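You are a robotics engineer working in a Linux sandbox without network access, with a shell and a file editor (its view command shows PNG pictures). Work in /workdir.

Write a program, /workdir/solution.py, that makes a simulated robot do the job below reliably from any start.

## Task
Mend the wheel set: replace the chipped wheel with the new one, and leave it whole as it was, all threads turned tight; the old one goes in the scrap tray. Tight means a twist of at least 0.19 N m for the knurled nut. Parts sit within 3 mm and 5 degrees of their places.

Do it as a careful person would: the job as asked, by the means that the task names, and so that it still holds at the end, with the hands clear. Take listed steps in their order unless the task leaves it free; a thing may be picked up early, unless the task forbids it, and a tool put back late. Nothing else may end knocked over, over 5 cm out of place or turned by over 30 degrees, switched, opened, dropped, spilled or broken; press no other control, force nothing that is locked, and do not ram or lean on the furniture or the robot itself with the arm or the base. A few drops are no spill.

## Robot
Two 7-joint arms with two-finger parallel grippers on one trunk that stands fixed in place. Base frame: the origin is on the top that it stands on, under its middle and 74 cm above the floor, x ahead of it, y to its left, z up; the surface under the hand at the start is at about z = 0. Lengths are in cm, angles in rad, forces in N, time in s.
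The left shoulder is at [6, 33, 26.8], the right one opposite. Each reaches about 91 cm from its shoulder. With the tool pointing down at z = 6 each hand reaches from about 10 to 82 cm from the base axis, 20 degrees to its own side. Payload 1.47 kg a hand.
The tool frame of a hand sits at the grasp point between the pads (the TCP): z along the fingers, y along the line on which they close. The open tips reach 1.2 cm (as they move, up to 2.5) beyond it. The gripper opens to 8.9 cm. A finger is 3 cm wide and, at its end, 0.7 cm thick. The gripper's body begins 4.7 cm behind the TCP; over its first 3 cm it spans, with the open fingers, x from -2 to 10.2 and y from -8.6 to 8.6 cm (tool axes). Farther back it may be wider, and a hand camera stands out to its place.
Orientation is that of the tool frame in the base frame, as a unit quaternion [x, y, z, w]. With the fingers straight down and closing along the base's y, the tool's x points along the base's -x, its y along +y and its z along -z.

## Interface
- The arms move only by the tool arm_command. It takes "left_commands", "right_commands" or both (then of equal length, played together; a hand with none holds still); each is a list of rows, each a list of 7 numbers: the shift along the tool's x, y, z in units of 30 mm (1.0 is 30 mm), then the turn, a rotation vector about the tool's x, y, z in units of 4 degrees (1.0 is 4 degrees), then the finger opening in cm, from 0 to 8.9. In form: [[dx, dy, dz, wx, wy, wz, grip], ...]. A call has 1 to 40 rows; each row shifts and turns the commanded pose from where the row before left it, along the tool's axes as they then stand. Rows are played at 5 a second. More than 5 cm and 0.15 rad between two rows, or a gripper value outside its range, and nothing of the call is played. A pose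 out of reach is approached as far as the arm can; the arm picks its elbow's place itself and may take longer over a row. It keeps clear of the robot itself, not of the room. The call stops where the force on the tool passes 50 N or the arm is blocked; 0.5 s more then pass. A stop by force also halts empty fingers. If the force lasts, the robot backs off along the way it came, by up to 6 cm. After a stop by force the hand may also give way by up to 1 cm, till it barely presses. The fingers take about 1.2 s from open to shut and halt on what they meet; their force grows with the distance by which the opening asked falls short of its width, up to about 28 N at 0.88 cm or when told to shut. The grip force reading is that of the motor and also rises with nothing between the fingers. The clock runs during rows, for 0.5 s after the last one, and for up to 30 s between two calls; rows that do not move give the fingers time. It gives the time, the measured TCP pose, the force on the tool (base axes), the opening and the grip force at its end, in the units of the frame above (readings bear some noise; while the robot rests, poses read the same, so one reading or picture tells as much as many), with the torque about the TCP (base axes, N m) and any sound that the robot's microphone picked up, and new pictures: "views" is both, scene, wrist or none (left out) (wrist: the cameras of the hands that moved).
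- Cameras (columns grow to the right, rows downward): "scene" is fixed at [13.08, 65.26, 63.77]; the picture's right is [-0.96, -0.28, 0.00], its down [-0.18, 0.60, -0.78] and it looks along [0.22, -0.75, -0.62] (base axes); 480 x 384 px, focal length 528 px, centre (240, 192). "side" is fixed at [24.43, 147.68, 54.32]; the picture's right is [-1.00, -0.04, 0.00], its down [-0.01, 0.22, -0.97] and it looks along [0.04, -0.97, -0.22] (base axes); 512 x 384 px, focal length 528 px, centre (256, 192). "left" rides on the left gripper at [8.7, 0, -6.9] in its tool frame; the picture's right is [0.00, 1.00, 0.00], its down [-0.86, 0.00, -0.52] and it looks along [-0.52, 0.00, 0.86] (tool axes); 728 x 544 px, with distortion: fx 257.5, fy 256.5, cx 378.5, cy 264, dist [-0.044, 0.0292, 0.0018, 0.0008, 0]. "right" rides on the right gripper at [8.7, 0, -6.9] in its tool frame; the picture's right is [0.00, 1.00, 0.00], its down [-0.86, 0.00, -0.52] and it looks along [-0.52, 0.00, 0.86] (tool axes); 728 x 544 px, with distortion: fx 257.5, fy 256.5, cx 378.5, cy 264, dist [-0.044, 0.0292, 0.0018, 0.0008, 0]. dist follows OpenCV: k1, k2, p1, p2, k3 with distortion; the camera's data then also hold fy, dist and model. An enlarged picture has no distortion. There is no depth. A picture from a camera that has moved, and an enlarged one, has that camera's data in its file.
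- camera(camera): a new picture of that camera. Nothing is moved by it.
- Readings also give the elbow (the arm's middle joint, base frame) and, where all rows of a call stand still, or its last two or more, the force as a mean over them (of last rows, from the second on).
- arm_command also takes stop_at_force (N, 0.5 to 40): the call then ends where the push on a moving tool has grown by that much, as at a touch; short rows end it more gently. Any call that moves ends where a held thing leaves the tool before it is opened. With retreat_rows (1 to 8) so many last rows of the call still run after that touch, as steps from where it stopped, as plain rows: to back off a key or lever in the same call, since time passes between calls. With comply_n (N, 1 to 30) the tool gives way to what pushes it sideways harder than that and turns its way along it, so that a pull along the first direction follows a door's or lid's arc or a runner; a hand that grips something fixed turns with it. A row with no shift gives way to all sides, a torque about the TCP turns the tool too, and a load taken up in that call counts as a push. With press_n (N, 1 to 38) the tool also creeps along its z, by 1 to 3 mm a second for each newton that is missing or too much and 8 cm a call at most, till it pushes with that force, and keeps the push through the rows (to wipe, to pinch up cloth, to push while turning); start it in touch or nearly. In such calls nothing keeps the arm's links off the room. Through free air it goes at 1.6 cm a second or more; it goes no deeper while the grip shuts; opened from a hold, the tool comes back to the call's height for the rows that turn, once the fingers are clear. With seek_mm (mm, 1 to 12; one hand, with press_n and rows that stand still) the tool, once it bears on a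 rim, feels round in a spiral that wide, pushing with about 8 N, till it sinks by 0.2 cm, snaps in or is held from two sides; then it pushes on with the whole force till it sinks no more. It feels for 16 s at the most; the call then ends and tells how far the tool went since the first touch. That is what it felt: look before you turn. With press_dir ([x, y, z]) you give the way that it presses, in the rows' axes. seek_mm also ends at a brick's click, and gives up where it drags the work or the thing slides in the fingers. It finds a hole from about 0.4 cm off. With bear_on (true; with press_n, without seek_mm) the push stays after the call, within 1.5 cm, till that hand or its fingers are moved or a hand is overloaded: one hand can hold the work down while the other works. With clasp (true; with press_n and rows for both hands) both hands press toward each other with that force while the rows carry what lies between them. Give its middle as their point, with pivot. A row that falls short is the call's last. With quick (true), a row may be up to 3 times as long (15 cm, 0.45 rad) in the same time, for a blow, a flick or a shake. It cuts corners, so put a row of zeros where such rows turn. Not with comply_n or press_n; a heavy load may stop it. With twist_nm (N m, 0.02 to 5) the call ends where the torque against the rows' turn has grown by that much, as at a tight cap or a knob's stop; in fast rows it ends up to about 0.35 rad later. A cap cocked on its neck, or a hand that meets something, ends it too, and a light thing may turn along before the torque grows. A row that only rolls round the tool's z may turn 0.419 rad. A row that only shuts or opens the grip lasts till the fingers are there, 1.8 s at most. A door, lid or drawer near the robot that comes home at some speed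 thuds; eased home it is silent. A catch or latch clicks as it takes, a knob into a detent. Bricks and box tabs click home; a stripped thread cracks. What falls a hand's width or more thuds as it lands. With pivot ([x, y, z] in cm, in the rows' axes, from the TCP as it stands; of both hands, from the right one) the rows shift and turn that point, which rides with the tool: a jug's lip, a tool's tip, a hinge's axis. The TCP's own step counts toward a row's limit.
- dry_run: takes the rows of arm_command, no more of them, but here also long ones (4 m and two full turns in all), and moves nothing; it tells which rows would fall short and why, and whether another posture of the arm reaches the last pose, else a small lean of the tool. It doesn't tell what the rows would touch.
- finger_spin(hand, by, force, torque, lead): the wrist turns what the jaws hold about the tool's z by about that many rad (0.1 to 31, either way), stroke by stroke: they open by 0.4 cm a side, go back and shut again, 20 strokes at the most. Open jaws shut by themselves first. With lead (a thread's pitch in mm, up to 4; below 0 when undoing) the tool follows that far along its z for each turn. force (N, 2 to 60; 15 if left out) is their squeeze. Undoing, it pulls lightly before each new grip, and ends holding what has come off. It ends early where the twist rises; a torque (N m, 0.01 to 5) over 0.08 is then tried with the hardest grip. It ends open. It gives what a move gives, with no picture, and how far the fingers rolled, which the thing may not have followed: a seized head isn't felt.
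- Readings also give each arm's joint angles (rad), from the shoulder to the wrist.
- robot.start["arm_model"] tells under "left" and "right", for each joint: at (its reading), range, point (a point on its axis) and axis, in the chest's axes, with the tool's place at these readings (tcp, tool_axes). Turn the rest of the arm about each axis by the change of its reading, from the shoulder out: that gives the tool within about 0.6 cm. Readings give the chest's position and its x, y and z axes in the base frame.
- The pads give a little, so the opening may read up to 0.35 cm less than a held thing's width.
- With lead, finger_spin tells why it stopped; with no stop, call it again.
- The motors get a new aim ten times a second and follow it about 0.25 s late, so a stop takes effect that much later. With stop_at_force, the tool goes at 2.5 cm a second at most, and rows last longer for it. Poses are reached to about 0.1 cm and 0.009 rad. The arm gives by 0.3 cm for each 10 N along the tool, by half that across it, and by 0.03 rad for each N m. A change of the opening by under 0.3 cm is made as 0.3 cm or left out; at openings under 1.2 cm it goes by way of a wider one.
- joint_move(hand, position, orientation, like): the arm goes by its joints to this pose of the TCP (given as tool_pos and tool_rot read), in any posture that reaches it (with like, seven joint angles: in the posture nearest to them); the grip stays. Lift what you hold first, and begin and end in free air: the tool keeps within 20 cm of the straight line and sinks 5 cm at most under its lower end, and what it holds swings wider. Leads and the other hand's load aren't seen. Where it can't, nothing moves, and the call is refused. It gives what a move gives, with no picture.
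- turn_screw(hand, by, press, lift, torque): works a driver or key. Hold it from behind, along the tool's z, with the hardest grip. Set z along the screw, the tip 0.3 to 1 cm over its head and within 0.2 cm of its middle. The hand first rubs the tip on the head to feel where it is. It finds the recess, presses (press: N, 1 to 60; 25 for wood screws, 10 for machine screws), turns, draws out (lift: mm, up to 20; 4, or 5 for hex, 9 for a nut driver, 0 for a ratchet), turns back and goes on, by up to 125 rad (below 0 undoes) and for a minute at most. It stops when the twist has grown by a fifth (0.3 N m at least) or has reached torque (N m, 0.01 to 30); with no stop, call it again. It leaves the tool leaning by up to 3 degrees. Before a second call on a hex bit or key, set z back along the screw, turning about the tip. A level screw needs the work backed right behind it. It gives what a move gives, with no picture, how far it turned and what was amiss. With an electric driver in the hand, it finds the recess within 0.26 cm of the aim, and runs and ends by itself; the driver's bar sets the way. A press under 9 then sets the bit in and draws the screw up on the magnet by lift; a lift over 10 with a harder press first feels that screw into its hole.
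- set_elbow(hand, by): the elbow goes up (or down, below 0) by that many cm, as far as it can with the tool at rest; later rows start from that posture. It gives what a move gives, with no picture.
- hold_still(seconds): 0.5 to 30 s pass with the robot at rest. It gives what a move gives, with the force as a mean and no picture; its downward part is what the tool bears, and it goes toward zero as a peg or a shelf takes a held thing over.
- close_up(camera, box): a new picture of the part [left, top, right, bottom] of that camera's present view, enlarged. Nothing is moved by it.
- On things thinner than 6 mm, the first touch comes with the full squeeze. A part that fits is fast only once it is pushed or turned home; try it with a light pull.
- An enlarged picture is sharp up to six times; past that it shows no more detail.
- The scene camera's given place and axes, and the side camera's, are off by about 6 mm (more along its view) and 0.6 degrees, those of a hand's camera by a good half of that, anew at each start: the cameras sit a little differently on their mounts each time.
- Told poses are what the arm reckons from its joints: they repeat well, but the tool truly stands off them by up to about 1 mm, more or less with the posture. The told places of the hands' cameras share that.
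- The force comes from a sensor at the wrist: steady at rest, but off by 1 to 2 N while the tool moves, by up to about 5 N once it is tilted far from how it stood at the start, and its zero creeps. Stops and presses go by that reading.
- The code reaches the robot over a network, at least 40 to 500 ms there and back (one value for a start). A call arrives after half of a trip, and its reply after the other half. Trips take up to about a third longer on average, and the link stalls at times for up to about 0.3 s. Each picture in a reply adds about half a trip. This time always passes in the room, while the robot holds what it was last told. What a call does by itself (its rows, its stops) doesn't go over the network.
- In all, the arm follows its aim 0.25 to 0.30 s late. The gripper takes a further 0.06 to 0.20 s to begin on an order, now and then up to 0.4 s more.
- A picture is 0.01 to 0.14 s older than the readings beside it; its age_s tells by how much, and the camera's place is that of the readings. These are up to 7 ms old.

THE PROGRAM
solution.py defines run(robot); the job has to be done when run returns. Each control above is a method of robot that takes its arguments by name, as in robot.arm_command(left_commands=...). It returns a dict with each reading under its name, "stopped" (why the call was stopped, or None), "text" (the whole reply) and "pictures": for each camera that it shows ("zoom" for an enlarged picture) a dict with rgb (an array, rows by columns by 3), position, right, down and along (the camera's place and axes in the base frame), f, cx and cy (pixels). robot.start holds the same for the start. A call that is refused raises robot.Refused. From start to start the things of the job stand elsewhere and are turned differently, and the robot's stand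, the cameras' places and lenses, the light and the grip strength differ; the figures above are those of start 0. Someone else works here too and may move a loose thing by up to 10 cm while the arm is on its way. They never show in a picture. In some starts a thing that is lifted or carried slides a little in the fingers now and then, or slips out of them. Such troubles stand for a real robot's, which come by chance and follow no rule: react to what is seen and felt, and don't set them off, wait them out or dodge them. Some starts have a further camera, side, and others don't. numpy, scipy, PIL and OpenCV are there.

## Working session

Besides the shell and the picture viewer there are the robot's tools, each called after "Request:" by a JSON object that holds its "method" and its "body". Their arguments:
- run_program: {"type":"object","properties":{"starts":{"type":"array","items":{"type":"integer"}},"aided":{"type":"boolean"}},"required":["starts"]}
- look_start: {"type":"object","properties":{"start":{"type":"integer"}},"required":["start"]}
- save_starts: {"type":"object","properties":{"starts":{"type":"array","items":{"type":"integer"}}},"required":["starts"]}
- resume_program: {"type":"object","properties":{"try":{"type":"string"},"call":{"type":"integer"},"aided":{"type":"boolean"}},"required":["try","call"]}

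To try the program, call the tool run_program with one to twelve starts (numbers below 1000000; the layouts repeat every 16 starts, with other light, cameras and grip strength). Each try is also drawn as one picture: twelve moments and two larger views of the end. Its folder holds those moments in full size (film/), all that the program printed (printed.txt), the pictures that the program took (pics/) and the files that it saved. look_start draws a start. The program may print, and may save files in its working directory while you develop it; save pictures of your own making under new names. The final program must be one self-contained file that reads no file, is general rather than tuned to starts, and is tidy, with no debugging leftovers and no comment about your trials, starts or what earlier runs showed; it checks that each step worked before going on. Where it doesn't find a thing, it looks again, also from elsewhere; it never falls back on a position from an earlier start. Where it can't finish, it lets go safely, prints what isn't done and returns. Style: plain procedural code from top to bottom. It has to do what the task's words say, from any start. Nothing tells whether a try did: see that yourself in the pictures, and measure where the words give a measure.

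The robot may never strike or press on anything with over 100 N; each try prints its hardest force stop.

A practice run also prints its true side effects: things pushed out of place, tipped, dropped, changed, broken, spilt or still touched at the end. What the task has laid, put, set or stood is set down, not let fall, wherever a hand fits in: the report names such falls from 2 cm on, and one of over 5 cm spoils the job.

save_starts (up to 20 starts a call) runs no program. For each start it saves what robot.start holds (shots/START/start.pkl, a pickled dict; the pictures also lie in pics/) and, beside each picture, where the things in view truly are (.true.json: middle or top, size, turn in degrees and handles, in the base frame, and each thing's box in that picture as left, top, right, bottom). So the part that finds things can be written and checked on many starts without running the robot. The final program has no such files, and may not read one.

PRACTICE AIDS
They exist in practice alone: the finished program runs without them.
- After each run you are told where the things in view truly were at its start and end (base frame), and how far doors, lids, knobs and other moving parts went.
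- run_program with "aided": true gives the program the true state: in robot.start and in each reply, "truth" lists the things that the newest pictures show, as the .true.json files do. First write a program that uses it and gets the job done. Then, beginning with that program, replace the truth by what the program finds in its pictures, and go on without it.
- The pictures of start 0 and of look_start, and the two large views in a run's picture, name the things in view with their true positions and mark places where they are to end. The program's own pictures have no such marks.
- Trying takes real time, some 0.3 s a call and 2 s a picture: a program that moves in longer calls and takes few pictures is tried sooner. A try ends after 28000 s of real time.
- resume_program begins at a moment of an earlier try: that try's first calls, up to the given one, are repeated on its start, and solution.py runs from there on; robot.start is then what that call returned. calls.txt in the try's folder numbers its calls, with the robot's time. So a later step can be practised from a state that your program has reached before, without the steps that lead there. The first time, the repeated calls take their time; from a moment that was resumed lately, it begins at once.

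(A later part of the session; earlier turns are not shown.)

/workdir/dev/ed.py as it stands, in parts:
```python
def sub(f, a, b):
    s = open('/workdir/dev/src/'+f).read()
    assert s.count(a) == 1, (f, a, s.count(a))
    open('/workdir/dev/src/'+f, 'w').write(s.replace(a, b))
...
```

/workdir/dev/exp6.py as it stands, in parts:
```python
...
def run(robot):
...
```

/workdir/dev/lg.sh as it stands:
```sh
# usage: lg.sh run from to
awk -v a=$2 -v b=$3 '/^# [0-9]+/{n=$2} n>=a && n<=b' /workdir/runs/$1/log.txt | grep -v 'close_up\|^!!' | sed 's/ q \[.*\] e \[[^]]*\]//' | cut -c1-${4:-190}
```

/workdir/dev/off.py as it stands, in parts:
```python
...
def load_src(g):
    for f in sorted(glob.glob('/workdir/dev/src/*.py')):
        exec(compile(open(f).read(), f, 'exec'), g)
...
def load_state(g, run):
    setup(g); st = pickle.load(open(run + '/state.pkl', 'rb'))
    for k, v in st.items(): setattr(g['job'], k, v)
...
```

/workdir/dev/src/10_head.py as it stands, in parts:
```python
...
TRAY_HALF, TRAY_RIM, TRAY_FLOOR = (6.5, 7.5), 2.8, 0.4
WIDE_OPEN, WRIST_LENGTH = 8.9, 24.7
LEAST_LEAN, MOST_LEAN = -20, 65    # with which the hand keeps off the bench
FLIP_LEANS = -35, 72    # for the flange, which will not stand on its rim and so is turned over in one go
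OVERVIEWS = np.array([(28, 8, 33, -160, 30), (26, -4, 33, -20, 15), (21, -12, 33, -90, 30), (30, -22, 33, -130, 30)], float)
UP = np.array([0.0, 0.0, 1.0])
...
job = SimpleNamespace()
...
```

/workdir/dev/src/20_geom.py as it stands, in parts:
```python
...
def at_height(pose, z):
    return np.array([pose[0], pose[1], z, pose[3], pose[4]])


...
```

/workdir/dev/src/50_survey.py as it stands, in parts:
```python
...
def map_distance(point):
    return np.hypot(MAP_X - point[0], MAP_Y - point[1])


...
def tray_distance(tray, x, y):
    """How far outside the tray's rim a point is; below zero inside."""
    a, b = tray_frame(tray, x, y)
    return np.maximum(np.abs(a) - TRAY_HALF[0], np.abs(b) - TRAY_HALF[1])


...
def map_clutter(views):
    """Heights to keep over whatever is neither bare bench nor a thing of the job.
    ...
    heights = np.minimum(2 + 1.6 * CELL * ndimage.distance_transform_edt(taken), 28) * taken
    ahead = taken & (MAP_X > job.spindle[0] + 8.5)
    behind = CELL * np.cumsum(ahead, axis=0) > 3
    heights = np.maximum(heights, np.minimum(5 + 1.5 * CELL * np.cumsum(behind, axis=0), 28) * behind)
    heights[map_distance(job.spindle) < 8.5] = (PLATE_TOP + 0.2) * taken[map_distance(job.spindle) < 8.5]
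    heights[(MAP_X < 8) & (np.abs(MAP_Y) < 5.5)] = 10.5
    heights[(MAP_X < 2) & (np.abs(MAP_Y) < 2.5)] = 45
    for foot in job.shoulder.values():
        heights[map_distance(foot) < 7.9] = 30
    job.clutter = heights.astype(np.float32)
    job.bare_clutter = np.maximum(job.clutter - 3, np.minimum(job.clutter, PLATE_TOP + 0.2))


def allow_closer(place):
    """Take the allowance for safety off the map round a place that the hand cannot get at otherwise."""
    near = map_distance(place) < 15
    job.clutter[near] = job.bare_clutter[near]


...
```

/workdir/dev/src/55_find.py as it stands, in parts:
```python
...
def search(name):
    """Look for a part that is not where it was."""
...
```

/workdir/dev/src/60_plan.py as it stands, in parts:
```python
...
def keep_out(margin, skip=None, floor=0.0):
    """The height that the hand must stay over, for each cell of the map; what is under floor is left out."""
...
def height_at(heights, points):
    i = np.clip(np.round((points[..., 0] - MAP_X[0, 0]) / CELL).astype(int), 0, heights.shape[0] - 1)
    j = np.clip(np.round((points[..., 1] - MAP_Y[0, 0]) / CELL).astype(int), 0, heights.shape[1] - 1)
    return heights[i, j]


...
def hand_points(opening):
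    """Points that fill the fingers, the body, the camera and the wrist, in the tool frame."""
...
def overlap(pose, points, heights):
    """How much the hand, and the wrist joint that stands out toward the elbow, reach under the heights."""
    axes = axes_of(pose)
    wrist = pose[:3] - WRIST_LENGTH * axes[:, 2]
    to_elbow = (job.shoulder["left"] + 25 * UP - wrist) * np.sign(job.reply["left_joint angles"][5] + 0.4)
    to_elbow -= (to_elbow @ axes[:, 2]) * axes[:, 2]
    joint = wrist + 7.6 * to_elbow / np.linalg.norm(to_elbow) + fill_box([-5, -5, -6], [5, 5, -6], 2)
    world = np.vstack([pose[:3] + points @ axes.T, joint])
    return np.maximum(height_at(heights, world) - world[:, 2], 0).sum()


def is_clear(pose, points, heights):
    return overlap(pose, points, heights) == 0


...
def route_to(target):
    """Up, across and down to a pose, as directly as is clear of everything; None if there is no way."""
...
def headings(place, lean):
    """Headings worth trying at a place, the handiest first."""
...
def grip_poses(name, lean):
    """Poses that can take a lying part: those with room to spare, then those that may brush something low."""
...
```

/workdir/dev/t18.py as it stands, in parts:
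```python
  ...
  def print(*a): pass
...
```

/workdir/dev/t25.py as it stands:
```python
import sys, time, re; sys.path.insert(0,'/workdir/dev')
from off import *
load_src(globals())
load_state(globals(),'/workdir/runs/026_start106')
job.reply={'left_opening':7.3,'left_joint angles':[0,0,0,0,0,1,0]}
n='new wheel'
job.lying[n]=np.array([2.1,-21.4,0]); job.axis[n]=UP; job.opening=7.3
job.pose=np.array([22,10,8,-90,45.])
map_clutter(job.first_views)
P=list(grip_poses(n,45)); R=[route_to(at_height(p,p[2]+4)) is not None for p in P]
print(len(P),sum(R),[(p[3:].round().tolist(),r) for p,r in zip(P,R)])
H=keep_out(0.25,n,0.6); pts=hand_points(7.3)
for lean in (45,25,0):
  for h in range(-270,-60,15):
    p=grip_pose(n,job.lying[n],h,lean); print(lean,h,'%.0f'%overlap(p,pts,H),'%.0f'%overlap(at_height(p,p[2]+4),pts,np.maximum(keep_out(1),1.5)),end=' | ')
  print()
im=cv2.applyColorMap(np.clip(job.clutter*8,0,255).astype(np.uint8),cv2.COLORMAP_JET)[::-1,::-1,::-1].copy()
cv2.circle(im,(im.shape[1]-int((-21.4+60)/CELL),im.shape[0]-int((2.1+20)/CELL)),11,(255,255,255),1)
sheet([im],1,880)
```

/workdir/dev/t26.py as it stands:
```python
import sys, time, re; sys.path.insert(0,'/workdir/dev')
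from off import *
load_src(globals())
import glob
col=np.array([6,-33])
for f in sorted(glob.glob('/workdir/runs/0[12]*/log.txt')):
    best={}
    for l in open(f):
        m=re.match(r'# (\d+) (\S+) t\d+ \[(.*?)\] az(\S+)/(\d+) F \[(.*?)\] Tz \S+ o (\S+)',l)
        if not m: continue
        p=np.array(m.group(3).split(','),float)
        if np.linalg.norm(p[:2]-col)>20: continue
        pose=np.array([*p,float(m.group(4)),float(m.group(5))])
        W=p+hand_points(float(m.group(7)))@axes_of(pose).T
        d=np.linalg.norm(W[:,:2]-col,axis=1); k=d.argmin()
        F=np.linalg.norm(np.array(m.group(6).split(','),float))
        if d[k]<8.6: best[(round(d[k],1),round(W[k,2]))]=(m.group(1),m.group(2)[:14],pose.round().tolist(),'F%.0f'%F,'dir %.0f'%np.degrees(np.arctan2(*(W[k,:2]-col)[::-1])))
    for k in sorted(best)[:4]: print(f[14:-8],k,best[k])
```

View /workdir/m.png

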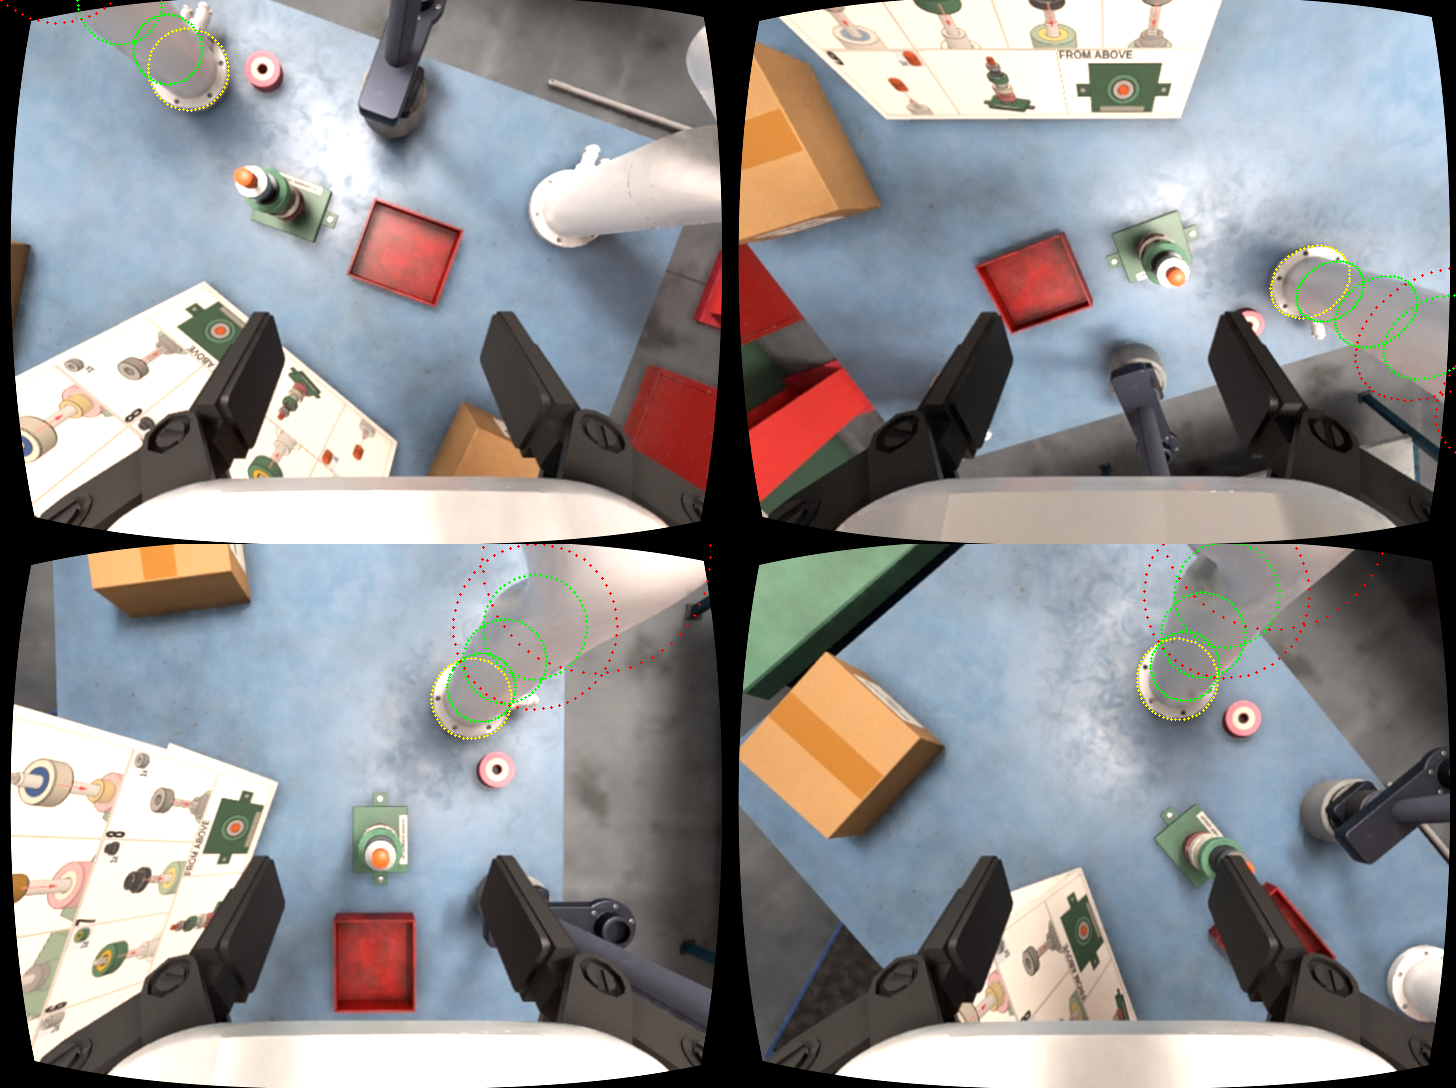

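```bash
cd /workdir; python3 dev/t26.py 2>&1 | cut -c1-170 | tail -40; grep -n "blocked\|stop" runs/021_start7/log.txt | cut -c1-260 | head -30
```

```text
016_start42 (np.float64(7.5), 7) ('190', 'follow<travel<', [2.0, -21.0, 7.0, -129.0, 45.0], 'F0', 'dir 103')
016_start42 (np.float64(7.8), 3) ('193', 'pick_up<fetch<', [2.0, -21.0, 3.0, -129.0, 45.0], 'F0', 'dir 101')
016_start42 (np.float64(7.9), 5) ('192', 'pick_up<fetch<', [2.0, -21.0, 5.0, -129.0, 45.0], 'F0', 'dir 101')
016_start42 (np.float64(8.3), 3) ('194', 'set_fingers<ta', [2.0, -21.0, 3.0, -129.0, 45.0], 'F0', 'dir 99')
018_start55 (np.float64(8.0), 14) ('293', 'follow<travel<', [19.0, -25.0, 7.0, -77.0, 0.0], 'F0', 'dir 45')
018_start55 (np.float64(8.1), 10) ('296', 'pick_up<fetch<', [19.0, -25.0, 2.0, -78.0, 0.0], 'F1', 'dir 47')
018_start55 (np.float64(8.1), 12) ('295', 'pick_up<fetch<', [19.0, -25.0, 5.0, -78.0, 0.0], 'F1', 'dir 47')
018_start59 (np.float64(5.6), 31) ('302', 'pick_up<fetch<', [8.0, -20.0, 2.0, -148.0, 0.0], 'F1', 'dir 92')
018_start59 (np.float64(5.6), 32) ('303', 'set_fingers<ta', [8.0, -20.0, 3.0, -148.0, 0.0], 'F1', 'dir 92')
018_start59 (np.float64(5.6), 34) ('301', 'pick_up<fetch<', [8.0, -20.0, 5.0, -148.0, 0.0], 'F1', 'dir 92')
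018_start59 (np.float64(5.7), 34) ('304', 'rise<pick_up<f', [8.0, -20.0, 5.0, -148.0, 0.0], 'F1', 'dir 92')
018_start60 (np.float64(8.4), 10) ('176', 'follow<travel<', [9.0, -17.0, 7.0, 177.0, 45.0], 'F1', 'dir 59')
018_start60 (np.float64(8.5), 6) ('179', 'pick_up<fetch<', [9.0, -17.0, 3.0, 177.0, 45.0], 'F1', 'dir 59')
018_start60 (np.float64(8.5), 9) ('178', 'pick_up<fetch<', [9.0, -17.0, 5.0, 177.0, 45.0], 'F1', 'dir 59')
019_start1 (np.float64(5.1), 48) ('135', 'set_elbow', [18.0, -31.0, 19.0, 41.0, 0.0], 'F0', 'dir 30')
019_start1 (np.float64(6.4), 41) ('295', 'follow<travel<', [16.0, -24.0, 12.0, 10.0, 0.0], 'F1', 'dir 22')
019_start1 (np.float64(6.5), 41) ('296', 'set_elbow', [16.0, -24.0, 12.0, 10.0, 0.0], 'F1', 'dir 22')
019_start1 (np.float64(6.7), 56) ('133', 'follow<travel<', [19.0, -31.0, 27.0, 15.0, 1.0], 'F1', 'dir 17')
020_start67 (np.float64(8.6), 7) ('181', 'follow<travel<', [13.0, -23.0, 7.0, -158.0, 45.0], 'F4', 'dir 35')
020_start83 (np.float64(8.6), 7) ('186', 'follow<travel<', [14.0, -23.0, 7.0, -158.0, 45.0], 'F0', 'dir 34')
021_start0 (np.float64(7.7), 13) ('251', 'follow<travel<', [15.0, -18.0, 7.0, 5.0, 25.0], 'F0', 'dir 47')
021_start0 (np.float64(7.8), 8) ('626', 'follow<travel<', [12.0, -22.0, 7.0, -159.0, 45.0], 'F1', 'dir 42')
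021_start0 (np.float64(7.8), 9) ('254', 'pick_up<fetch<', [15.0, -18.0, 3.0, 5.0, 25.0], 'F0', 'dir 47')
021_start0 (np.float64(7.8), 12) ('253', 'pick_up<fetch<', [15.0, -18.0, 5.0, 5.0, 25.0], 'F0', 'dir 47')
021_start11 (np.float64(7.3), 8) ('195', 'pick_up<fetch<', [22.0, -24.0, 3.0, -29.0, 45.0], 'F1', 'dir 35')
021_start11 (np.float64(7.3), 10) ('194', 'pick_up<fetch<', [22.0, -24.0, 5.0, -29.0, 45.0], 'F0', 'dir 35')
021_start11 (np.float64(7.3), 11) ('192', 'follow<travel<', [22.0, -24.0, 7.0, -29.0, 45.0], 'F1', 'dir 34')
021_start11 (np.float64(8.2), 7) ('196', 'set_fingers<ta', [22.0, -24.0, 3.0, -29.0, 45.0], 'F0', 'dir 36')
021_start7 (np.float64(6.5), 24) ('307', 'follow<travel<', [16.0, -32.0, 12.0, -177.0, 45.0], 'F1', 'dir 6')
021_start7 (np.float64(6.6), 24) ('341', 'follow<travel<', [16.0, -32.0, 12.0, -174.0, 45.0], 'F1', 'dir 4')
021_start7 (np.float64(6.8), 22) ('294', 'follow<travel<', [16.0, -32.0, 10.0, -167.0, 45.0], 'F1', 'dir 11')
021_start7 (np.float64(6.8), 25) ('303', 'recover', [16.0, -32.0, 13.0, -167.0, 45.0], 'F1', 'dir 11')
022_start0 (np.float64(8.1), 3) ('211', 'pick_up<fetch<', [12.0, -22.0, 3.0, -159.0, 45.0], 'F1', 'dir 45')
022_start0 (np.float64(8.2), 5) ('210', 'pick_up<fetch<', [12.0, -22.0, 5.0, -159.0, 45.0], 'F1', 'dir 45')
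022_start0 (np.float64(8.2), 7) ('208', 'follow<travel<', [12.0, -22.0, 7.0, -159.0, 45.0], 'F1', 'dir 46')
022_start0 (np.float64(8.3), 2) ('212', 'set_fingers<ta', [12.0, -22.0, 3.0, -159.0, 45.0], 'F1', 'dir 51')
026_start115 (np.float64(8.5), 2) ('187', 'set_fingers<ta', [13.0, -23.0, 3.0, -158.0, 45.0], 'F0', 'dir 42')
026_start115 (np.float64(8.5), 3) ('186', 'pick_up<fetch<', [13.0, -23.0, 3.0, -158.0, 45.0], 'F0', 'dir 36')
026_start115 (np.float64(8.5), 5) ('188', 'rise<pick_up<f', [13.0, -23.0, 5.0, -158.0, 45.0], 'F1', 'dir 42')
387:!! 294 follow<travel<pick_up None stopped in row 4 : the arm was blocked (arm near the robot's body); the commanded pose is now the me
388:# 294 follow<travel<pick_up t603 [15.87, -31.56, 9.73] az-167/45 F [0.3, 0.6, 0.2] Tz 0.0 o 4.88 0.1 q [ 1.2  0.9 -0.1  1.2  0.8  1.3 -2.1] e [16  8 41] stopped in row 4 : the arm was blocked (arm near the robot's body); the commanded pose is now the measu
410:!! 312 pick_up<fetch<put_on None stopped in row 1 : the arm was blocked (hand on the robot's body); the commanded pose is now the mea
411:# 312 pick_up<fetch<put_on t620 [16.63, -31.14, 6.83] az-156/45 F [1.2, 1.0, 0.2] Tz -0.02 o 4.88 0.1 q [ 1.2  0.8 -0.1  1.4  1.   1.1 -2.1] e [15  9 43] stopped in row 1 : the arm was blocked (hand on the robot's body); the commanded pose is now the measu
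430:!! 329 follow<travel<pick_up None stopped in row 4 : the arm was blocked (arm near the robot's body); the commanded pose is now the me
431:# 329 follow<travel<pick_up t637 [16.24, -31.32, 8.77] az-164/45 F [2.5, 1.5, -1.4] Tz -0.11 o 4.92 0.5 q [ 1.2  0.9 -0.1  1.3  0.9  1.3 -2.1] e [16  9 42] stopped in row 4 : the arm was blocked (arm near the robot's body); the commanded pose is now the me
```

```bash
cd /workdir/dev; cat ed.py; cat > e1.py <<'E'
from ed import *
sub('50_survey.py', """        heights[map_distance(foot) < 7.9] = 30
""", """        heights[map_distance(foot) < COLUMN_RADIUS] = 30
""")
sub('60_plan.py', """    return np.maximum(height_at(heights, world) - world[:, 2], 0).sum()
""", """    depth = np.maximum(height_at(heights, world) - world[:, 2], 0).sum()
    for shoulder in job.shoulder.values():
        around = world - shoulder
        depth += 10 * np.sum((np.hypot(*around[:, :2].T) < SHOULDER_RADIUS) & (np.abs(around[:, 2] + 3) < 7.5))
    return depth
""")
sub('10_head.py', """WIDE_OPEN, WRIST_LENGTH = 8.9, 24.7
""", """WIDE_OPEN, WRIST_LENGTH = 8.9, 24.7
COLUMN_RADIUS, SHOULDER_RADIUS = 5.6, 8.6    # to keep from the axis that an arm stands on: low down and higher up
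""")
E
python3 e1.py; cd ..; rm -f m.png; python3 dev/t25.py
```

```text
def sub(f, a, b):
    s = open('/workdir/dev/src/'+f).read()
    assert s.count(a) == 1, (f, a, s.count(a))
    open('/workdir/dev/src/'+f, 'w').write(s.replace(a, b))
def between(f, a, b, new):
    s = open('/workdir/dev/src/'+f).read()
    i = s.index(a); j = s.index(b, i + 1) if b else len(s)
    open('/workdir/dev/src/'+f, 'w').write(s[:i] + new + s[j:])
1 1 [([-129.0, 45.0], True)]
45 -270 14896 17710 | 45 -255 18759 21764 | 45 -240 16975 20231 | 45 -225 11987 15241 | 45 -210 7011 9951 | 45 -195 3443 5370 | 45 -180 1410 2008 | 45 -165 413 924 | 45 -150 10 21 | 45 -135 3 0 | 45 -120 125 170 | 45 -105 841 1180 | 45 -90 3272 3762 | 45 -75 4581 5416 | 
25 -270 10992 11772 | 25 -255 12855 13306 | 25 -240 12204 12792 | 25 -225 9407 10366 | 25 -210 6388 8173 | 25 -195 3922 5731 | 25 -180 1861 2817 | 25 -165 1012 1606 | 25 -150 132 502 | 25 -135 32 24 | 25 -120 67 191 | 25 -105 137 448 | 25 -90 208 725 | 25 -75 268 874 | 
0 -270 900 906 | 0 -255 1062 999 | 0 -240 1033 974 | 0 -225 1089 1036 | 0 -210 1175 1197 | 0 -195 1123 1421 | 0 -180 1628 2056 | 0 -165 2160 2560 | 0 -150 2007 2495 | 0 -135 1297 1971 | 0 -120 1129 1375 | 0 -105 1370 1751 | 0 -90 2068 2078 | 0 -75 2537 2242 | 
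```

View /workdir/m.png

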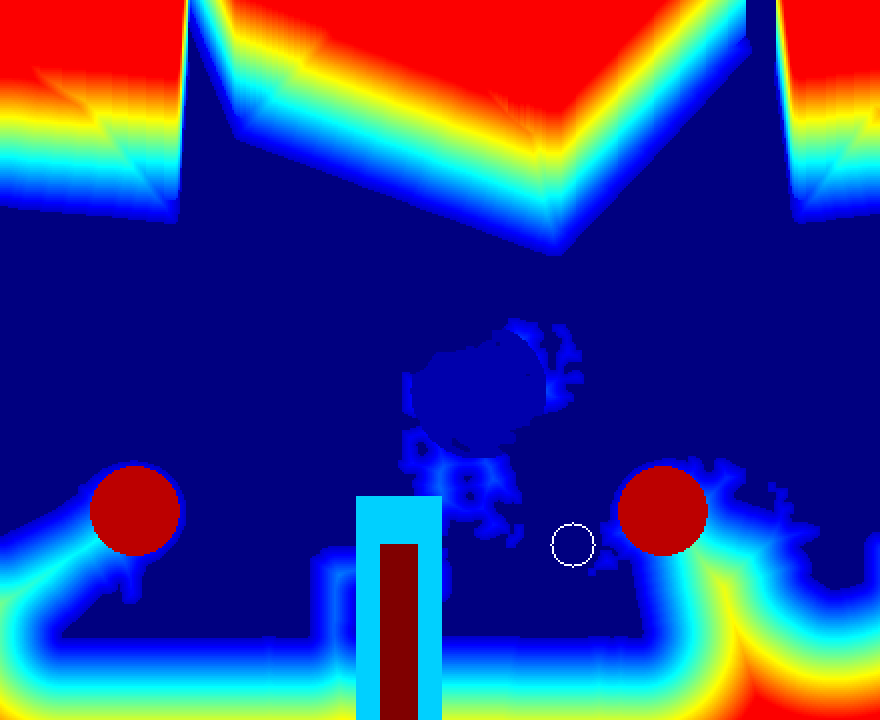

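```bash
cd /workdir; nproc; grep -h "^spindle" runs/026_*/log.txt | cut -c1-200; cat > dev/t28.py <<'E'
import sys, time, re; sys.path.insert(0,'/workdir/dev')
from off import *
import multiprocessing as mp
load_src(globals())
def one(run):
    load_state(globals(),run)
    job.reply={'left_opening':7.3,'left_joint angles':[0,0,0,0,0,1,0]}
    n='new wheel'
    m=re.search(r"new wheel': array\(\[(.*?)\]",open(run+'/log.txt').read())
    p0=np.array(m.group(1).split(','),float)
    job.lying={n:p0}; job.axis={n:UP}; job.mounted=[]; job.held=None; job.opening=7.3
    map_clutter(job.first_views)
    base=job.clutter.copy()
    out=[]; t=time.time(); good=bad=0
    for dx in range(10,-11,-2):
        row=''
        for dy in range(10,-11,-2):
            p=p0+[dx,dy,0]
            if np.hypot(dx,dy)>10.3: row+=' '; continue
            if (min(np.linalg.norm((p-s)[:2]) for s in job.shoulder.values())<10 or np.linalg.norm(p-job.spindle)<9 or (p[0]<11 and abs(p[1])<8.5)
                or tray_distance(job.tray,*p[:2])<3 or height_at(base,p)>5): row+='.'; continue
            job.lying[n]=p; job.pose=np.array([22,10,12,-90,45.]); job.clutter=base.copy()
            c='X'
            for k in range(2):
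                q=next((q for q in grip_poses(n,45) if route_to(at_height(q,q[2]+4)) is not None),None)
                if q is not None: c=('o' if q[4]==45 else 'l') if k==0 else 'c'; break
                allow_closer(p)
            row+=c; good+=c!='X'; bad+=c=='X'
        out.append(row)
    return run[-12:],p0.round(1),good,bad,round(time.time()-t),out
runs=sys.argv[1:] or sorted(glob.glob('/workdir/runs/026_*'))
with mp.Pool(4) as P: R=P.map(one,runs,1)
for r in R: print(*r[:5])
for k in range(11): print(' | '.join(r[5][k] for r in R))
E
OMP_NUM_THREADS=1 timeout 570 python3 dev/t28.py
```

```text
2
spindle [ 21.01 -10.05   0.  ] tray [22.25  9.75  0.  ] {'new wheel': array([ 23.85, -23.35,   0.  ])} [ 0.4  -0.15  0.12] 1.0011742355846294
spindle [21.03 -9.99  0.  ] tray [22.25 10.    0.  ] {'new wheel': array([ 27.3 , -22.75,   0.  ])} [ 0.3  -0.1   0.02] 1.000213000159017
spindle [ 16.08 -15.03   0.  ] tray [17.    5.25  0.  ] {'new wheel': array([24.9 , -9.95,  0.  ])} [-0.06 -0.32  0.12] 1.0007668415615922
spindle [21.   -9.99  0.  ] tray [21.75  9.75  0.  ] {'new wheel': array([  2.1 , -21.45,   0.  ])} [-0.17  0.07  0.18] 1.0015436128441488
spindle [ 20.87 -10.     0.  ] tray [21.75  9.5   0.  ] {'new wheel': array([ 21.85, -24.7 ,   0.  ])} [ 0.07  0.03 -0.35] 1.000574183612296
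spindle [21.01 -9.99  0.  ] tray [22.    9.75  0.  ] {'new wheel': array([  7.7 , -17.25,   0.  ])} [ 0.1   0.03 -0.71] 0.9960845250171229
spindle [21.02 -9.98  0.  ] tray [22.   10.25  0.  ] {'new wheel': array([ 28.55, -25.6 ,   0.  ])} [-0.12 -0.15  0.  ] 1.0003373026321154
spindle [ 21.04 -20.03   0.  ] tray [22.  0.  0.] {'new wheel': array([ 32.8 , -25.45,   0.  ])} [-0.07  0.25 -0.06] 0.995829064203316
spindle [ 21.04 -10.     0.  ] tray [22.    9.75  0.  ] {'new wheel': array([ 15.25, -18.95,   0.  ])} [-0.06  0.18 -0.04] 0.9993234689492924
spindle [ 20.97 -10.     0.  ] tray [22.25 10.    0.  ] {'new wheel': array([ 12.95, -23.15,   0.  ])} [0.35 0.21 0.11] 0.9988173957762303
spindle [21.04 -9.96  0.  ] tray [22. 10.  0.] {'new wheel': array([  8.85, -14.1 ,   0.  ])} [ 0.12 -0.4  -0.58] 0.9963434485990548
spindle [ 21.04 -15.02   0.  ] tray [22.  5.  0.] {'new wheel': array([ 26.95, -35.6 ,   0.  ])} [-0.03 -0.03 -0.4 ] 0.9983122357695812
026_start100 [ 23.8 -23.4   0. ] 74 0 14
026_start102 [ 27.3 -22.8   0. ] 76 0 13
026_start104 [ 24.9 -10.    0. ] 50 0 14
026_start106 [  2.1 -21.4   0. ] 62 2 65
026_start107 [ 21.8 -24.7   0. ] 74 0 12
026_start108 [  7.7 -17.2   0. ] 63 3 22
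026_start111 [ 28.6 -25.6   0. ] 86 0 11
026_start113 [ 32.8 -25.4   0. ] 72 0 8
026_start114 [ 15.2 -19.    0. ] 53 1 26
026_start115 [ 13.  -23.2   0. ] 55 0 13
026_start119 [  8.8 -14.1   0. ] 54 2 19
026_start126 [ 27.  -35.6   0. ] 89 0 9
    ooo     |     ooo     |     ccc     |     ooo     |     llo     |     ..l     |     ooo     |     ooo     |     .oo     |     ooo     |     ...     |     llo    
  ooooooo   |   ooooooo   |   ooooocc   |   lllll..   |   ooooooo   |   ....ooo   |   ooooooo   |   ooooooo   |   ...lloo   |   .looooo   |   .....lo   |   llooloo  
 ooooooooo  |  ooooooooo  |  oooooooll  |  cclcl....  |  loooooooo  |  ...oooooo  |  ooooooooo  |  ooooooooo  |  .....lllo  |  ..loooooo  |  ......ooo  |  ooooolloo 
 .oooooooo  |  ooooooooo  |  ooooooooo  |  cclcl....  |  .oooooooo  |  lllooooo.  |  ooooooooo  |  ooooooooo  |  ....lollo  |  ..loooooo  |  l...ooooo  |  ooooooooo 
...oooooooo | .oooooooooo | loooooooooo | ccllll..... | ..loooooooo | .oooooooo.. | ooooooooooo | ooooooooooo | .....lolooo | ..oooooo... | ...lloooooo | ooooooooooo
...looooooo | ..ooooooooo | ...oooo..lo | cclllol.... | ...oooooooo | .ooooooo... | ooooooooooo | ooooooooooo | ....lllooll | .oooooo.... | ...ooooooo. | ooooooooooo
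...looooooo | ...oooooooo | ...lo...... | cclllcl.... | ...oooooooo | .Xoooooo... | .oooooooooo | ooooooooooo | ...lloool.. | oooooo..... | ...ooooool. | ooooooooooo
 ..loooooo  |  ..loooooo  |  ..l......  |  cllllll..  |  .looooooo  |  Xooooool.  |  .oooooooo  |  ....ooooo  |  .ccclcl..  |  ooooo....  |  ..ooooool  |  ooooooooo 
 ..loooooo  |  ...oooooo  |  ..l......  |  llllllccX  |  .loooooo.  |  Xooooooo.  |  .looooooo  |  .....oooo  |  ..ccccc..  |  oooo.....  |  ..Xoooloo  |  ooooooooo 
  .oooooo   |   ..loooo   |   .l.....   |   lllllcX   |   ooooo..   |   olooooo   |   loooooo   |   .....oo   |   Xccccc.   |   ooo....   |   .Xooolo   |   ooooooo  
    ooo     |     ooo     |     ...     |     ccc     |     oo.     |     olo     |     ooo     |     ...     |     ccc     |     ol.     |     coo     |     ooo    
```

```bash
cd /workdir; python3 - <<'E'
s=open('dev/t28.py').read()
a=s.index("            c='X'"); b=s.index("            row+=c")
s=s[:a]+"""            job.lying.pop(n); job.opening=8.9; job.reply['left_opening']=8.9
            points, heights = hand_points(job.opening), keep_out(1.0)
            poses = [np.array([*p[:2], z, heading, lean]) for z, lean in product((7.5, 12, 19), (0, 45)) for heading in headings(p, lean)[:9]]
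            q=next((q for q in poses if is_clear(q,points,heights) and route_to(q) is not None),None)
            c='X' if q is None else {7.5:'o',12:'2',19:'3'}[q[2]]
"""+s[b:]
open('dev/t29.py','w').write(s.replace('Pool(4)','Pool(2)'))
E
OMP_NUM_THREADS=1 timeout 570 python3 dev/t29.py
```

```text
026_start100 [ 23.8 -23.4   0. ] 71 3 3
026_start102 [ 27.3 -22.8   0. ] 76 0 3
026_start104 [ 24.9 -10.    0. ] 50 0 1
026_start106 [  2.1 -21.4   0. ] 39 25 12
026_start107 [ 21.8 -24.7   0. ] 68 6 3
026_start108 [  7.7 -17.2   0. ] 52 14 6
026_start111 [ 28.6 -25.6   0. ] 86 0 3
026_start113 [ 32.8 -25.4   0. ] 72 0 2
026_start114 [ 15.2 -19.    0. ] 48 6 2
026_start115 [ 13.  -23.2   0. ] 48 7 3
026_start119 [  8.8 -14.1   0. ] 47 9 6
026_start126 [ 27.  -35.6   0. ] 87 2 5
    ooo     |     ooo     |     oo2     |     ooX     |     ooo     |     ..o     |     ooo     |     ooo     |     .oo     |     ooo     |     ...     |     ooo    
  ooooooo   |   ooooooo   |   ooooo22   |   22ooX..   |   ooooooo   |   ....ooo   |   ooooooo   |   ooooooo   |   ...oooo   |   .oooooo   |   .....oo   |   ooooooo  
 ooooooooo  |  ooooooooo  |  ooooooooo  |  2o22X....  |  ooooooooo  |  ...oooooX  |  ooooooooo  |  ooooooooo  |  .....oooo  |  ..ooooooo  |  ......ooo  |  ooooooooo 
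 .oooooooo  |  ooooooooo  |  ooooooooo  |  2oooX....  |  .oooooooo  |  oooooooX.  |  ooooooooo  |  ooooooooo  |  ....ooooo  |  ..oooooXX  |  o...ooooo  |  ooooooooo 
...oooooooo | .oooooooooo | ooooooooooo | 32oooX..... | ..ooooooooo | .oooooooX.. | ooooooooooo | ooooooooooo | .....oooooo | ..oooooX... | ...oooooooX | ooooooooooo
...oooooooo | ..ooooooooo | ...oooo..oo | 32oooXX.... | ...oooooooo | .3222o2o... | ooooooooooo | ooooooooooo | ....oooooXX | .oooooX.... | ...ooooo2X. | ooooooooooo
...oooooooo | ...oooooooo | ...oo...... | X2oo2XX.... | ...oooooooo | .332oooX... | .oooooooooo | ooooooooooo | ...oooooX.. | oooooX..... | ...322oooX. | ooooooooooo
 ..ooooooo  |  ..ooooooo  |  ..o......  |  XXooXXX..  |  .oooooooo  |  332ooooX.  |  .oooooooo  |  ....ooooo  |  .oooooX..  |  ooooX....  |  ..332oooX  |  ooooooooo 
 ..ooooooo  |  ...oooooo  |  ..o......  |  XXoooXXXX  |  .ooooXXX.  |  XX2oooXX.  |  .oooooooo  |  .....oooo  |  ..222oX..  |  2ooo.....  |  ..322oooX  |  ooooooooo 
  .ooooXX   |   ..ooooo   |   .o.....   |   XooooXX   |   oooXX..   |   XXoo2XX   |   ooooooo   |   .....oo   |   222ooX.   |   ooo....   |   .XX2ooo   |   ooooooo  
    ooX     |     ooo     |     ...     |     Xoo     |     2X.     |     Xoo     |     ooo     |     ...     |     2oo     |     oX.     |     XXo     |     XXo    
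```

```bash
cd /workdir; grep -n "== \|trouble" runs/026_start119/log.txt; sh dev/lg.sh 026_start119 215 300 200
```

```text
28:== take_off cap
48:== take_off nut
98:== take_off flange
116:== take_off green wheel
134:== take_off long spacer
152:== take_off white wheel
170:== take_off short spacer
188:== take_off chipped wheel
211:== scrap chipped wheel
238:== put_on new wheel
262:== put_on short spacer
506:   trouble the short spacer does not go on the spindle
543:== put_on white wheel
561:== put_on long spacer
579:== put_on green wheel
597:== put_on flange
640:== put_on nut
698:== put_on cap
# 215 set_fingers<take_hold<pick_up t392 [9.42, -14.15, 2.64] az158/45 F [-0.1, -0.1, 1.0] Tz -0.03 o 5.57 26.7  
# 216 rise<pick_up<fetch t393 [9.42, -14.11, 5.08] az159/45 F [-0.3, -0.3, -0.4] Tz -0.04 o 5.57 27.6  
# 218 follow<travel<spindle_heading t397 [21.27, -9.4, 19.16] az-106/45 F [-0.1, 0.1, -0.8] Tz 0.02 o 5.57 27.3  
   gauge new wheel shift [ 0.03  0.01 -0.02] world [-0.01 -0.01  0.03] pitch 0.1 support 0.94
# 220 slide_on<put_on t398 [21.25, -9.44, 18.82] az-106/45 F [-0.2, 0.1, -0.8] Tz 0.03 o 5.57 27.7  
# 221 feel_down<work_down<slide_on t402 [21.16, -9.46, 14.62] az-106/45 F [-0.1, 0.7, -1.0] Tz 0.02 o 5.57 27.7 TOUCH 13  
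   work_down new wheel over rest 9.21 [ 0.1  0.6 -0.2]
   gauge new wheel shift [-0.01 -0.    0.05] world [-0.01 -0.03 -0.05] pitch 2.4 support 0.94
# 223 work_down<slide_on<put_on t403 [21.17, -9.47, 14.92] az-106/45 F [0.0, 0.1, -0.7] Tz 0.0 o 5.57 27.3  
# 224 feel_down<work_down<slide_on t410 [21.17, -9.41, 5.41] az-106/45 F [-0.2, 0.6, 0.7] Tz 0.02 o 5.57 26.9 TOUCH 32  
   work_down new wheel over rest -0.05 [0.  0.5 1.5]
# 225 set_fingers<let_go<put_on t411 [21.17, -9.41, 5.41] az-106/45 F [0.0, 0.0, 0.2] Tz 0.0 o 7.28 0.1  
# 227 follow<travel<spindle_heading t413 [21.22, -9.4, 20.09] az-106/45 F [0.0, 0.4, 0.0] Tz 0.02 o 7.28 0.2  
   onspindle new wheel [21.03 -9.9   2.93] off [-0.01  0.05  0.13] support 0.80 True
== put_on short spacer
# 230 follow<travel<pick_up t418 [28.96, 22.78, 6.99] az-80/45 F [0.0, 0.3, 0.1] Tz 0.0 o 4.87 0.0  
# 231 set_elbow t420 [28.98, 22.81, 7.0] az-81/45 F [0.1, 0.3, 0.0] Tz -0.01 o 4.87 0.1  ['left hand out of reach, approached as far as the arm can: row 1']
   inspect short spacer [29.1  22.01  0.  ] axis [-0. -0.  1.] ev 18.8 support 1.00 True
# 233 pick_up<fetch<put_on t421 [28.97, 22.76, 5.42] az-81/45 F [-0.3, 0.2, 0.0] Tz 0.03 o 4.87 0.1  
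# 234 pick_up<fetch<put_on t423 [28.96, 22.79, 2.99] az-80/45 F [0.0, 0.2, 0.2] Tz 0.0 o 4.87 0.0  
# 235 set_fingers<take_hold<pick_up t425 [28.94, 22.78, 2.99] az-80/45 F [-0.2, 0.0, 0.6] Tz -0.02 o 3.16 28.1  
# 236 rise<pick_up<fetch t426 [28.95, 22.82, 5.49] az-80/45 F [0.0, 0.1, -0.5] Tz 0.0 o 3.16 27.2  
# 238 follow<travel<spindle_heading t430 [21.29, -9.22, 19.55] az-105/45 F [0.2, 0.2, -0.5] Tz -0.01 o 3.16 28.2  
   gauge short spacer shift [ 0.06  0.01 -0.12] world [-0.    0.04  0.13] pitch 1.3 support 0.99
# 240 slide_on<put_on t432 [21.25, -9.32, 19.17] az-105/45 F [-0.1, 0.2, -0.4] Tz 0.02 o 3.16 27.5  
# 241 feel_down<work_down<slide_on t435 [21.22, -9.34, 15.02] az-106/45 F [-0.1, 0.1, -0.4] Tz 0.02 o 3.16 27.8 TOUCH 13  
   work_down short spacer over rest 7.76 [ 0.  -0.1  0. ]
   gauge short spacer shift [-0.05  0.02  0.1 ] world [-0.02 -0.03 -0.1 ] pitch 0.7 support 0.98
# 243 work_down<slide_on<put_on t436 [21.25, -9.31, 15.3] az-106/45 F [0.1, 0.2, -0.5] Tz -0.01 o 3.16 28.0  
# 244 feel_down<work_down<slide_on t438 [21.21, -9.34, 14.94] az-106/45 F [-0.1, 0.3, -0.4] Tz 0.02 o 3.16 28.2 TOUCH 4 : 
   work_down short spacer over rest 7.58 [0.  0.1 0. ]
   gauge short spacer shift [0.01 0.   0.  ] world [-0.   -0.01  0.01] pitch 0.8 support 1.00
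# 246 work_down<slide_on<put_on t439 [21.24, -9.25, 15.22] az-106/45 F [0.1, 0.2, -0.5] Tz -0.01 o 3.16 27.8  
# 247 feel_down<work_down<slide_on t440 [21.19, -9.33, 14.85] az-106/45 F [-0.1, 0.7, -0.4] Tz 0.02 o 3.16 27.9 TOUCH 3 : 
   work_down short spacer over rest 7.50 [0.  0.5 0. ]
   gauge short spacer shift [ 0.01 -0.    0.  ] world [ 0.   -0.01  0.  ] pitch 0.7 support 1.00
# 249 work_down<slide_on<put_on t441 [21.32, -9.27, 15.14] az-106/45 F [0.1, 0.1, -0.6] Tz -0.01 o 3.16 27.6  
# 250 feel_down<work_down<slide_on t442 [21.22, -9.34, 14.87] az-106/45 F [-0.5, 0.1, -0.5] Tz -0.01 o 3.16 27.9 TOUCH 3 : 
   work_down short spacer over rest 7.52 [-0.4 -0.1 -0.1]
   gauge short spacer shift [ 0.01 -0.    0.  ] world [-0.   -0.01  0.01] pitch 0.7 support 1.00
# 252 work_down<slide_on<put_on t444 [21.29, -9.23, 15.16] az-106/45 F [0.0, -0.1, -0.1] Tz 0.01 o 3.16 27.7  
# 253 feel_down<work_down<slide_on t445 [21.21, -9.3, 14.62] az-106/45 F [0.0, 0.0, 0.5] Tz -0.01 o 3.16 27.9 TOUCH 4 : 
   work_down short spacer over rest 7.28 [ 0.1 -0.2  0.9]
   gauge short spacer shift [-0.    0.   -0.01] world [0.   0.01 0.01] pitch 0.8 support 1.00
# 255 work_down<slide_on<put_on t446 [21.19, -9.31, 14.95] az-106/45 F [-0.7, -2.0, -0.3] Tz -0.01 o 3.16 28.1  
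# 256 feel_down<work_down<slide_on t447 [21.19, -9.29, 14.57] az-106/45 F [-0.5, -0.2, 0.4] Tz -0.01 o 3.16 27.5 TOUCH 4 : 
   work_down short spacer over rest 7.24 [-0.4 -0.4  0.8]
   gauge short spacer shift [-0.    0.   -0.01] world [0.   0.01 0.  ] pitch 0.8 support 1.00
# 258 work_down<slide_on<put_on t448 [21.19, -9.3, 14.59] az-106/45 F [1.1, -3.0, -5.9] Tz 0.01 o 3.16 27.5  
# 259 feel_down<work_down<slide_on t450 [21.2, -9.28, 14.56] az-106/45 F [-0.3, 0.0, 0.4] Tz -0.01 o 3.16 28.2 TOUCH 4 : 
   work_down short spacer over rest 7.23 [-0.2 -0.2  0.8]
   gauge short spacer shift [-0.   -0.   -0.01] world [0. 0. 0.] pitch 0.8 support 1.00
# 261 work_down<slide_on<put_on t451 [21.18, -9.29, 14.57] az-106/45 F [0.9, -2.9, -6.0] Tz 0.02 o 3.16 28.1  
# 262 slide_on<put_on t453 [21.25, -9.3, 19.57] az-105/45 F [0.0, 0.1, -0.5] Tz 0.01 o 3.16 27.7  
   gauge short spacer shift [ 0.02 -0.   -0.01] world [ 0.   -0.01  0.02] pitch 0.4 support 1.00
# 264 slide_on<put_on t454 [21.25, -9.27, 19.19] az-105/45 F [0.0, 0.2, -0.6] Tz 0.02 o 3.16 28.1  
# 265 feel_down<work_down<slide_on t458 [21.23, -9.29, 14.54] az-105/45 F [-0.5, 0.2, 0.5] Tz 0.0 o 3.16 28.2 TOUCH 15  
   work_down short spacer over rest 7.23 [-0.5  0.   1.1]
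   gauge short spacer shift [-0.01 -0.   -0.  ] world [ 0.    0.01 -0.  ] pitch 0.8 support 1.00
# 267 work_down<slide_on<put_on t459 [21.23, -9.29, 14.55] az-105/45 F [1.2, -2.8, -5.8] Tz 0.02 o 3.16 27.8  
# 268 feel_down<work_down<slide_on t460 [21.23, -9.28, 14.52] az-105/45 F [-0.3, -0.2, 0.2] Tz 0.0 o 3.16 28.2 TOUCH 3 : 
   work_down short spacer over rest 7.21 [-0.3 -0.4  0.8]
   gauge short spacer shift [-0.01 -0.   -0.  ] world [ 0.    0.01 -0.  ] pitch 0.8 support 1.00
# 270 work_down<slide_on<put_on t461 [21.21, -9.3, 14.54] az-105/45 F [1.5, -2.9, -6.1] Tz 0.01 o 3.16 27.8  
# 271 feel_down<work_down<slide_on t462 [21.23, -9.29, 14.51] az-106/45 F [-0.3, 0.0, -0.4] Tz 0.03 o 3.16 27.6 TOUCH 3 : 
   work_down short spacer over rest 7.19 [-0.3 -0.2  0.2]
   gauge short spacer shift [ 0.01 -0.   -0.01] world [-0.   -0.    0.01] pitch 0.8 support 1.00
# 273 work_down<slide_on<put_on t464 [21.22, -9.3, 14.52] az-105/45 F [1.1, -2.7, -6.4] Tz 0.03 o 3.16 28.0  
# 274 feel_down<work_down<slide_on t465 [21.23, -9.29, 14.48] az-105/45 F [-0.2, 0.2, 0.0] Tz -0.01 o 3.16 26.9 TOUCH 4 : 
   work_down short spacer over rest 7.18 [-0.2  0.   0.6]
   gauge short spacer shift [-0.01 -0.   -0.  ] world [ 0.    0.01 -0.  ] pitch 0.8 support 1.00
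# 276 work_down<slide_on<put_on t466 [21.23, -9.29, 14.49] az-105/45 F [1.3, -2.3, -6.4] Tz 0.0 o 3.16 28.7  
# 277 feel_down<work_down<slide_on t467 [21.23, -9.29, 14.46] az-105/45 F [-0.2, 0.5, -0.5] Tz 0.01 o 3.16 27.7 TOUCH 4 : 
   work_down short spacer over rest 7.16 [-0.2  0.3  0.1]
   gauge short spacer shift [ 0.01  0.   -0.01] world [-0.    0.    0.01] pitch 0.7 support 1.00
# 279 work_down<slide_on<put_on t468 [21.23, -9.29, 14.47] az-105/45 F [1.2, -2.2, -6.7] Tz 0.02 o 3.16 27.5  
# 280 feel_down<work_down<slide_on t470 [21.23, -9.28, 14.43] az-106/45 F [0.0, 0.4, -0.8] Tz 0.0 o 3.16 28.6 TOUCH 4 : 
   work_down short spacer over rest 7.14 [ 0.   0.2 -0.2]
   gauge short spacer shift [-0.01 -0.    0.  ] world [ 0.    0.01 -0.01] pitch 0.8 support 1.00
# 282 work_down<slide_on<put_on t471 [21.23, -9.29, 14.44] az-105/45 F [1.2, -2.3, -6.8] Tz 0.03 o 3.16 27.8  
# 283 feel_down<work_down<slide_on t472 [21.23, -9.28, 14.39] az-106/45 F [-0.1, 0.4, -0.8] Tz 0.0 o 3.16 27.9 TOUCH 4 : 
   work_down short spacer over rest 7.09 [-0.1  0.2 -0.2]
   gauge short spacer shift [-0.  0. -0.] world [-0.  0.  0.] pitch 0.8 support 1.00
# 285 work_down<slide_on<put_on t473 [21.23, -9.28, 14.39] az-105/45 F [1.2, -2.4, -6.8] Tz 0.03 o 3.16 27.6  
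# 286 slide_on<put_on t476 [21.28, -9.28, 19.54] az-106/45 F [0.0, 0.1, -0.6] Tz 0.01 o 3.16 27.3  
   gauge short spacer shift [ 0.02 -0.   -0.01] world [ 0.   -0.    0.02] pitch 0.2 support 1.00
# 288 slide_on<put_on t477 [21.36, -9.32, 19.2] az-106/45 F [0.0, 0.3, -0.4] Tz 0.01 o 3.16 27.9  
# 289 feel_down<work_down<slide_on t480 [21.27, -9.35, 14.91] az-106/45 F [-1.1, -0.4, -0.3] Tz 0.0 o 3.16 27.9 TOUCH 13  
   work_down short spacer over rest 7.63 [-1.1 -0.7  0.1]
   gauge short spacer shift [-0.01 -0.    0.  ] world [ 0.    0.01 -0.01] pitch 0.8 support 1.00
# 291 work_down<slide_on<put_on t482 [21.44, -9.3, 15.2] az-106/45 F [0.0, 0.0, -0.4] Tz 0.0 o 3.16 28.1  
# 292 feel_down<work_down<slide_on t483 [21.29, -9.31, 14.82] az-106/45 F [-1.2, 0.7, -0.7] Tz -0.02 o 3.16 27.9 TOUCH 3 : 
   work_down short spacer over rest 7.53 [-1.2  0.4 -0.3]
   gauge short spacer shift [ 0.01 -0.   -0.  ] world [ 0.   -0.01  0.01] pitch 0.6 support 1.00
# 294 work_down<slide_on<put_on t484 [21.41, -9.29, 15.22] az-106/45 F [0.0, 0.1, -0.5] Tz 0.0 o 3.16 28.2  
# 295 feel_down<work_down<slide_on t485 [21.25, -9.28, 14.84] az-106/45 F [-1.1, -0.1, -1.0] Tz -0.02 o 3.16 28.1 TOUCH 3 : 
   work_down short spacer over rest 7.56 [-1.1 -0.4 -0.6]
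   gauge short spacer shift [0. 0. 0.] world [-0. -0.  0.] pitch 0.6 support 1.00
# 297 work_down<slide_on<put_on t486 [21.42, -9.29, 15.22] az-105/45 F [0.0, 0.2, -0.5] Tz 0.01 o 3.16 27.9  
# 298 feel_down<work_down<slide_on t488 [21.25, -9.28, 14.81] az-106/45 F [-1.1, 0.4, -0.6] Tz -0.01 o 3.16 28.1 TOUCH 4 : 
   work_down short spacer over rest 7.54 [-1.1  0.1 -0.2]
   gauge short spacer shift [-0.01 -0.   -0.  ] world [ 0.    0.01 -0.  ] pitch 0.6 support 1.00
# 300 work_down<slide_on<put_on t489 [21.35, -9.27, 15.18] az-106/45 F [-0.1, 0.0, -0.4] Tz 0.01 o 3.16 27.8  
```

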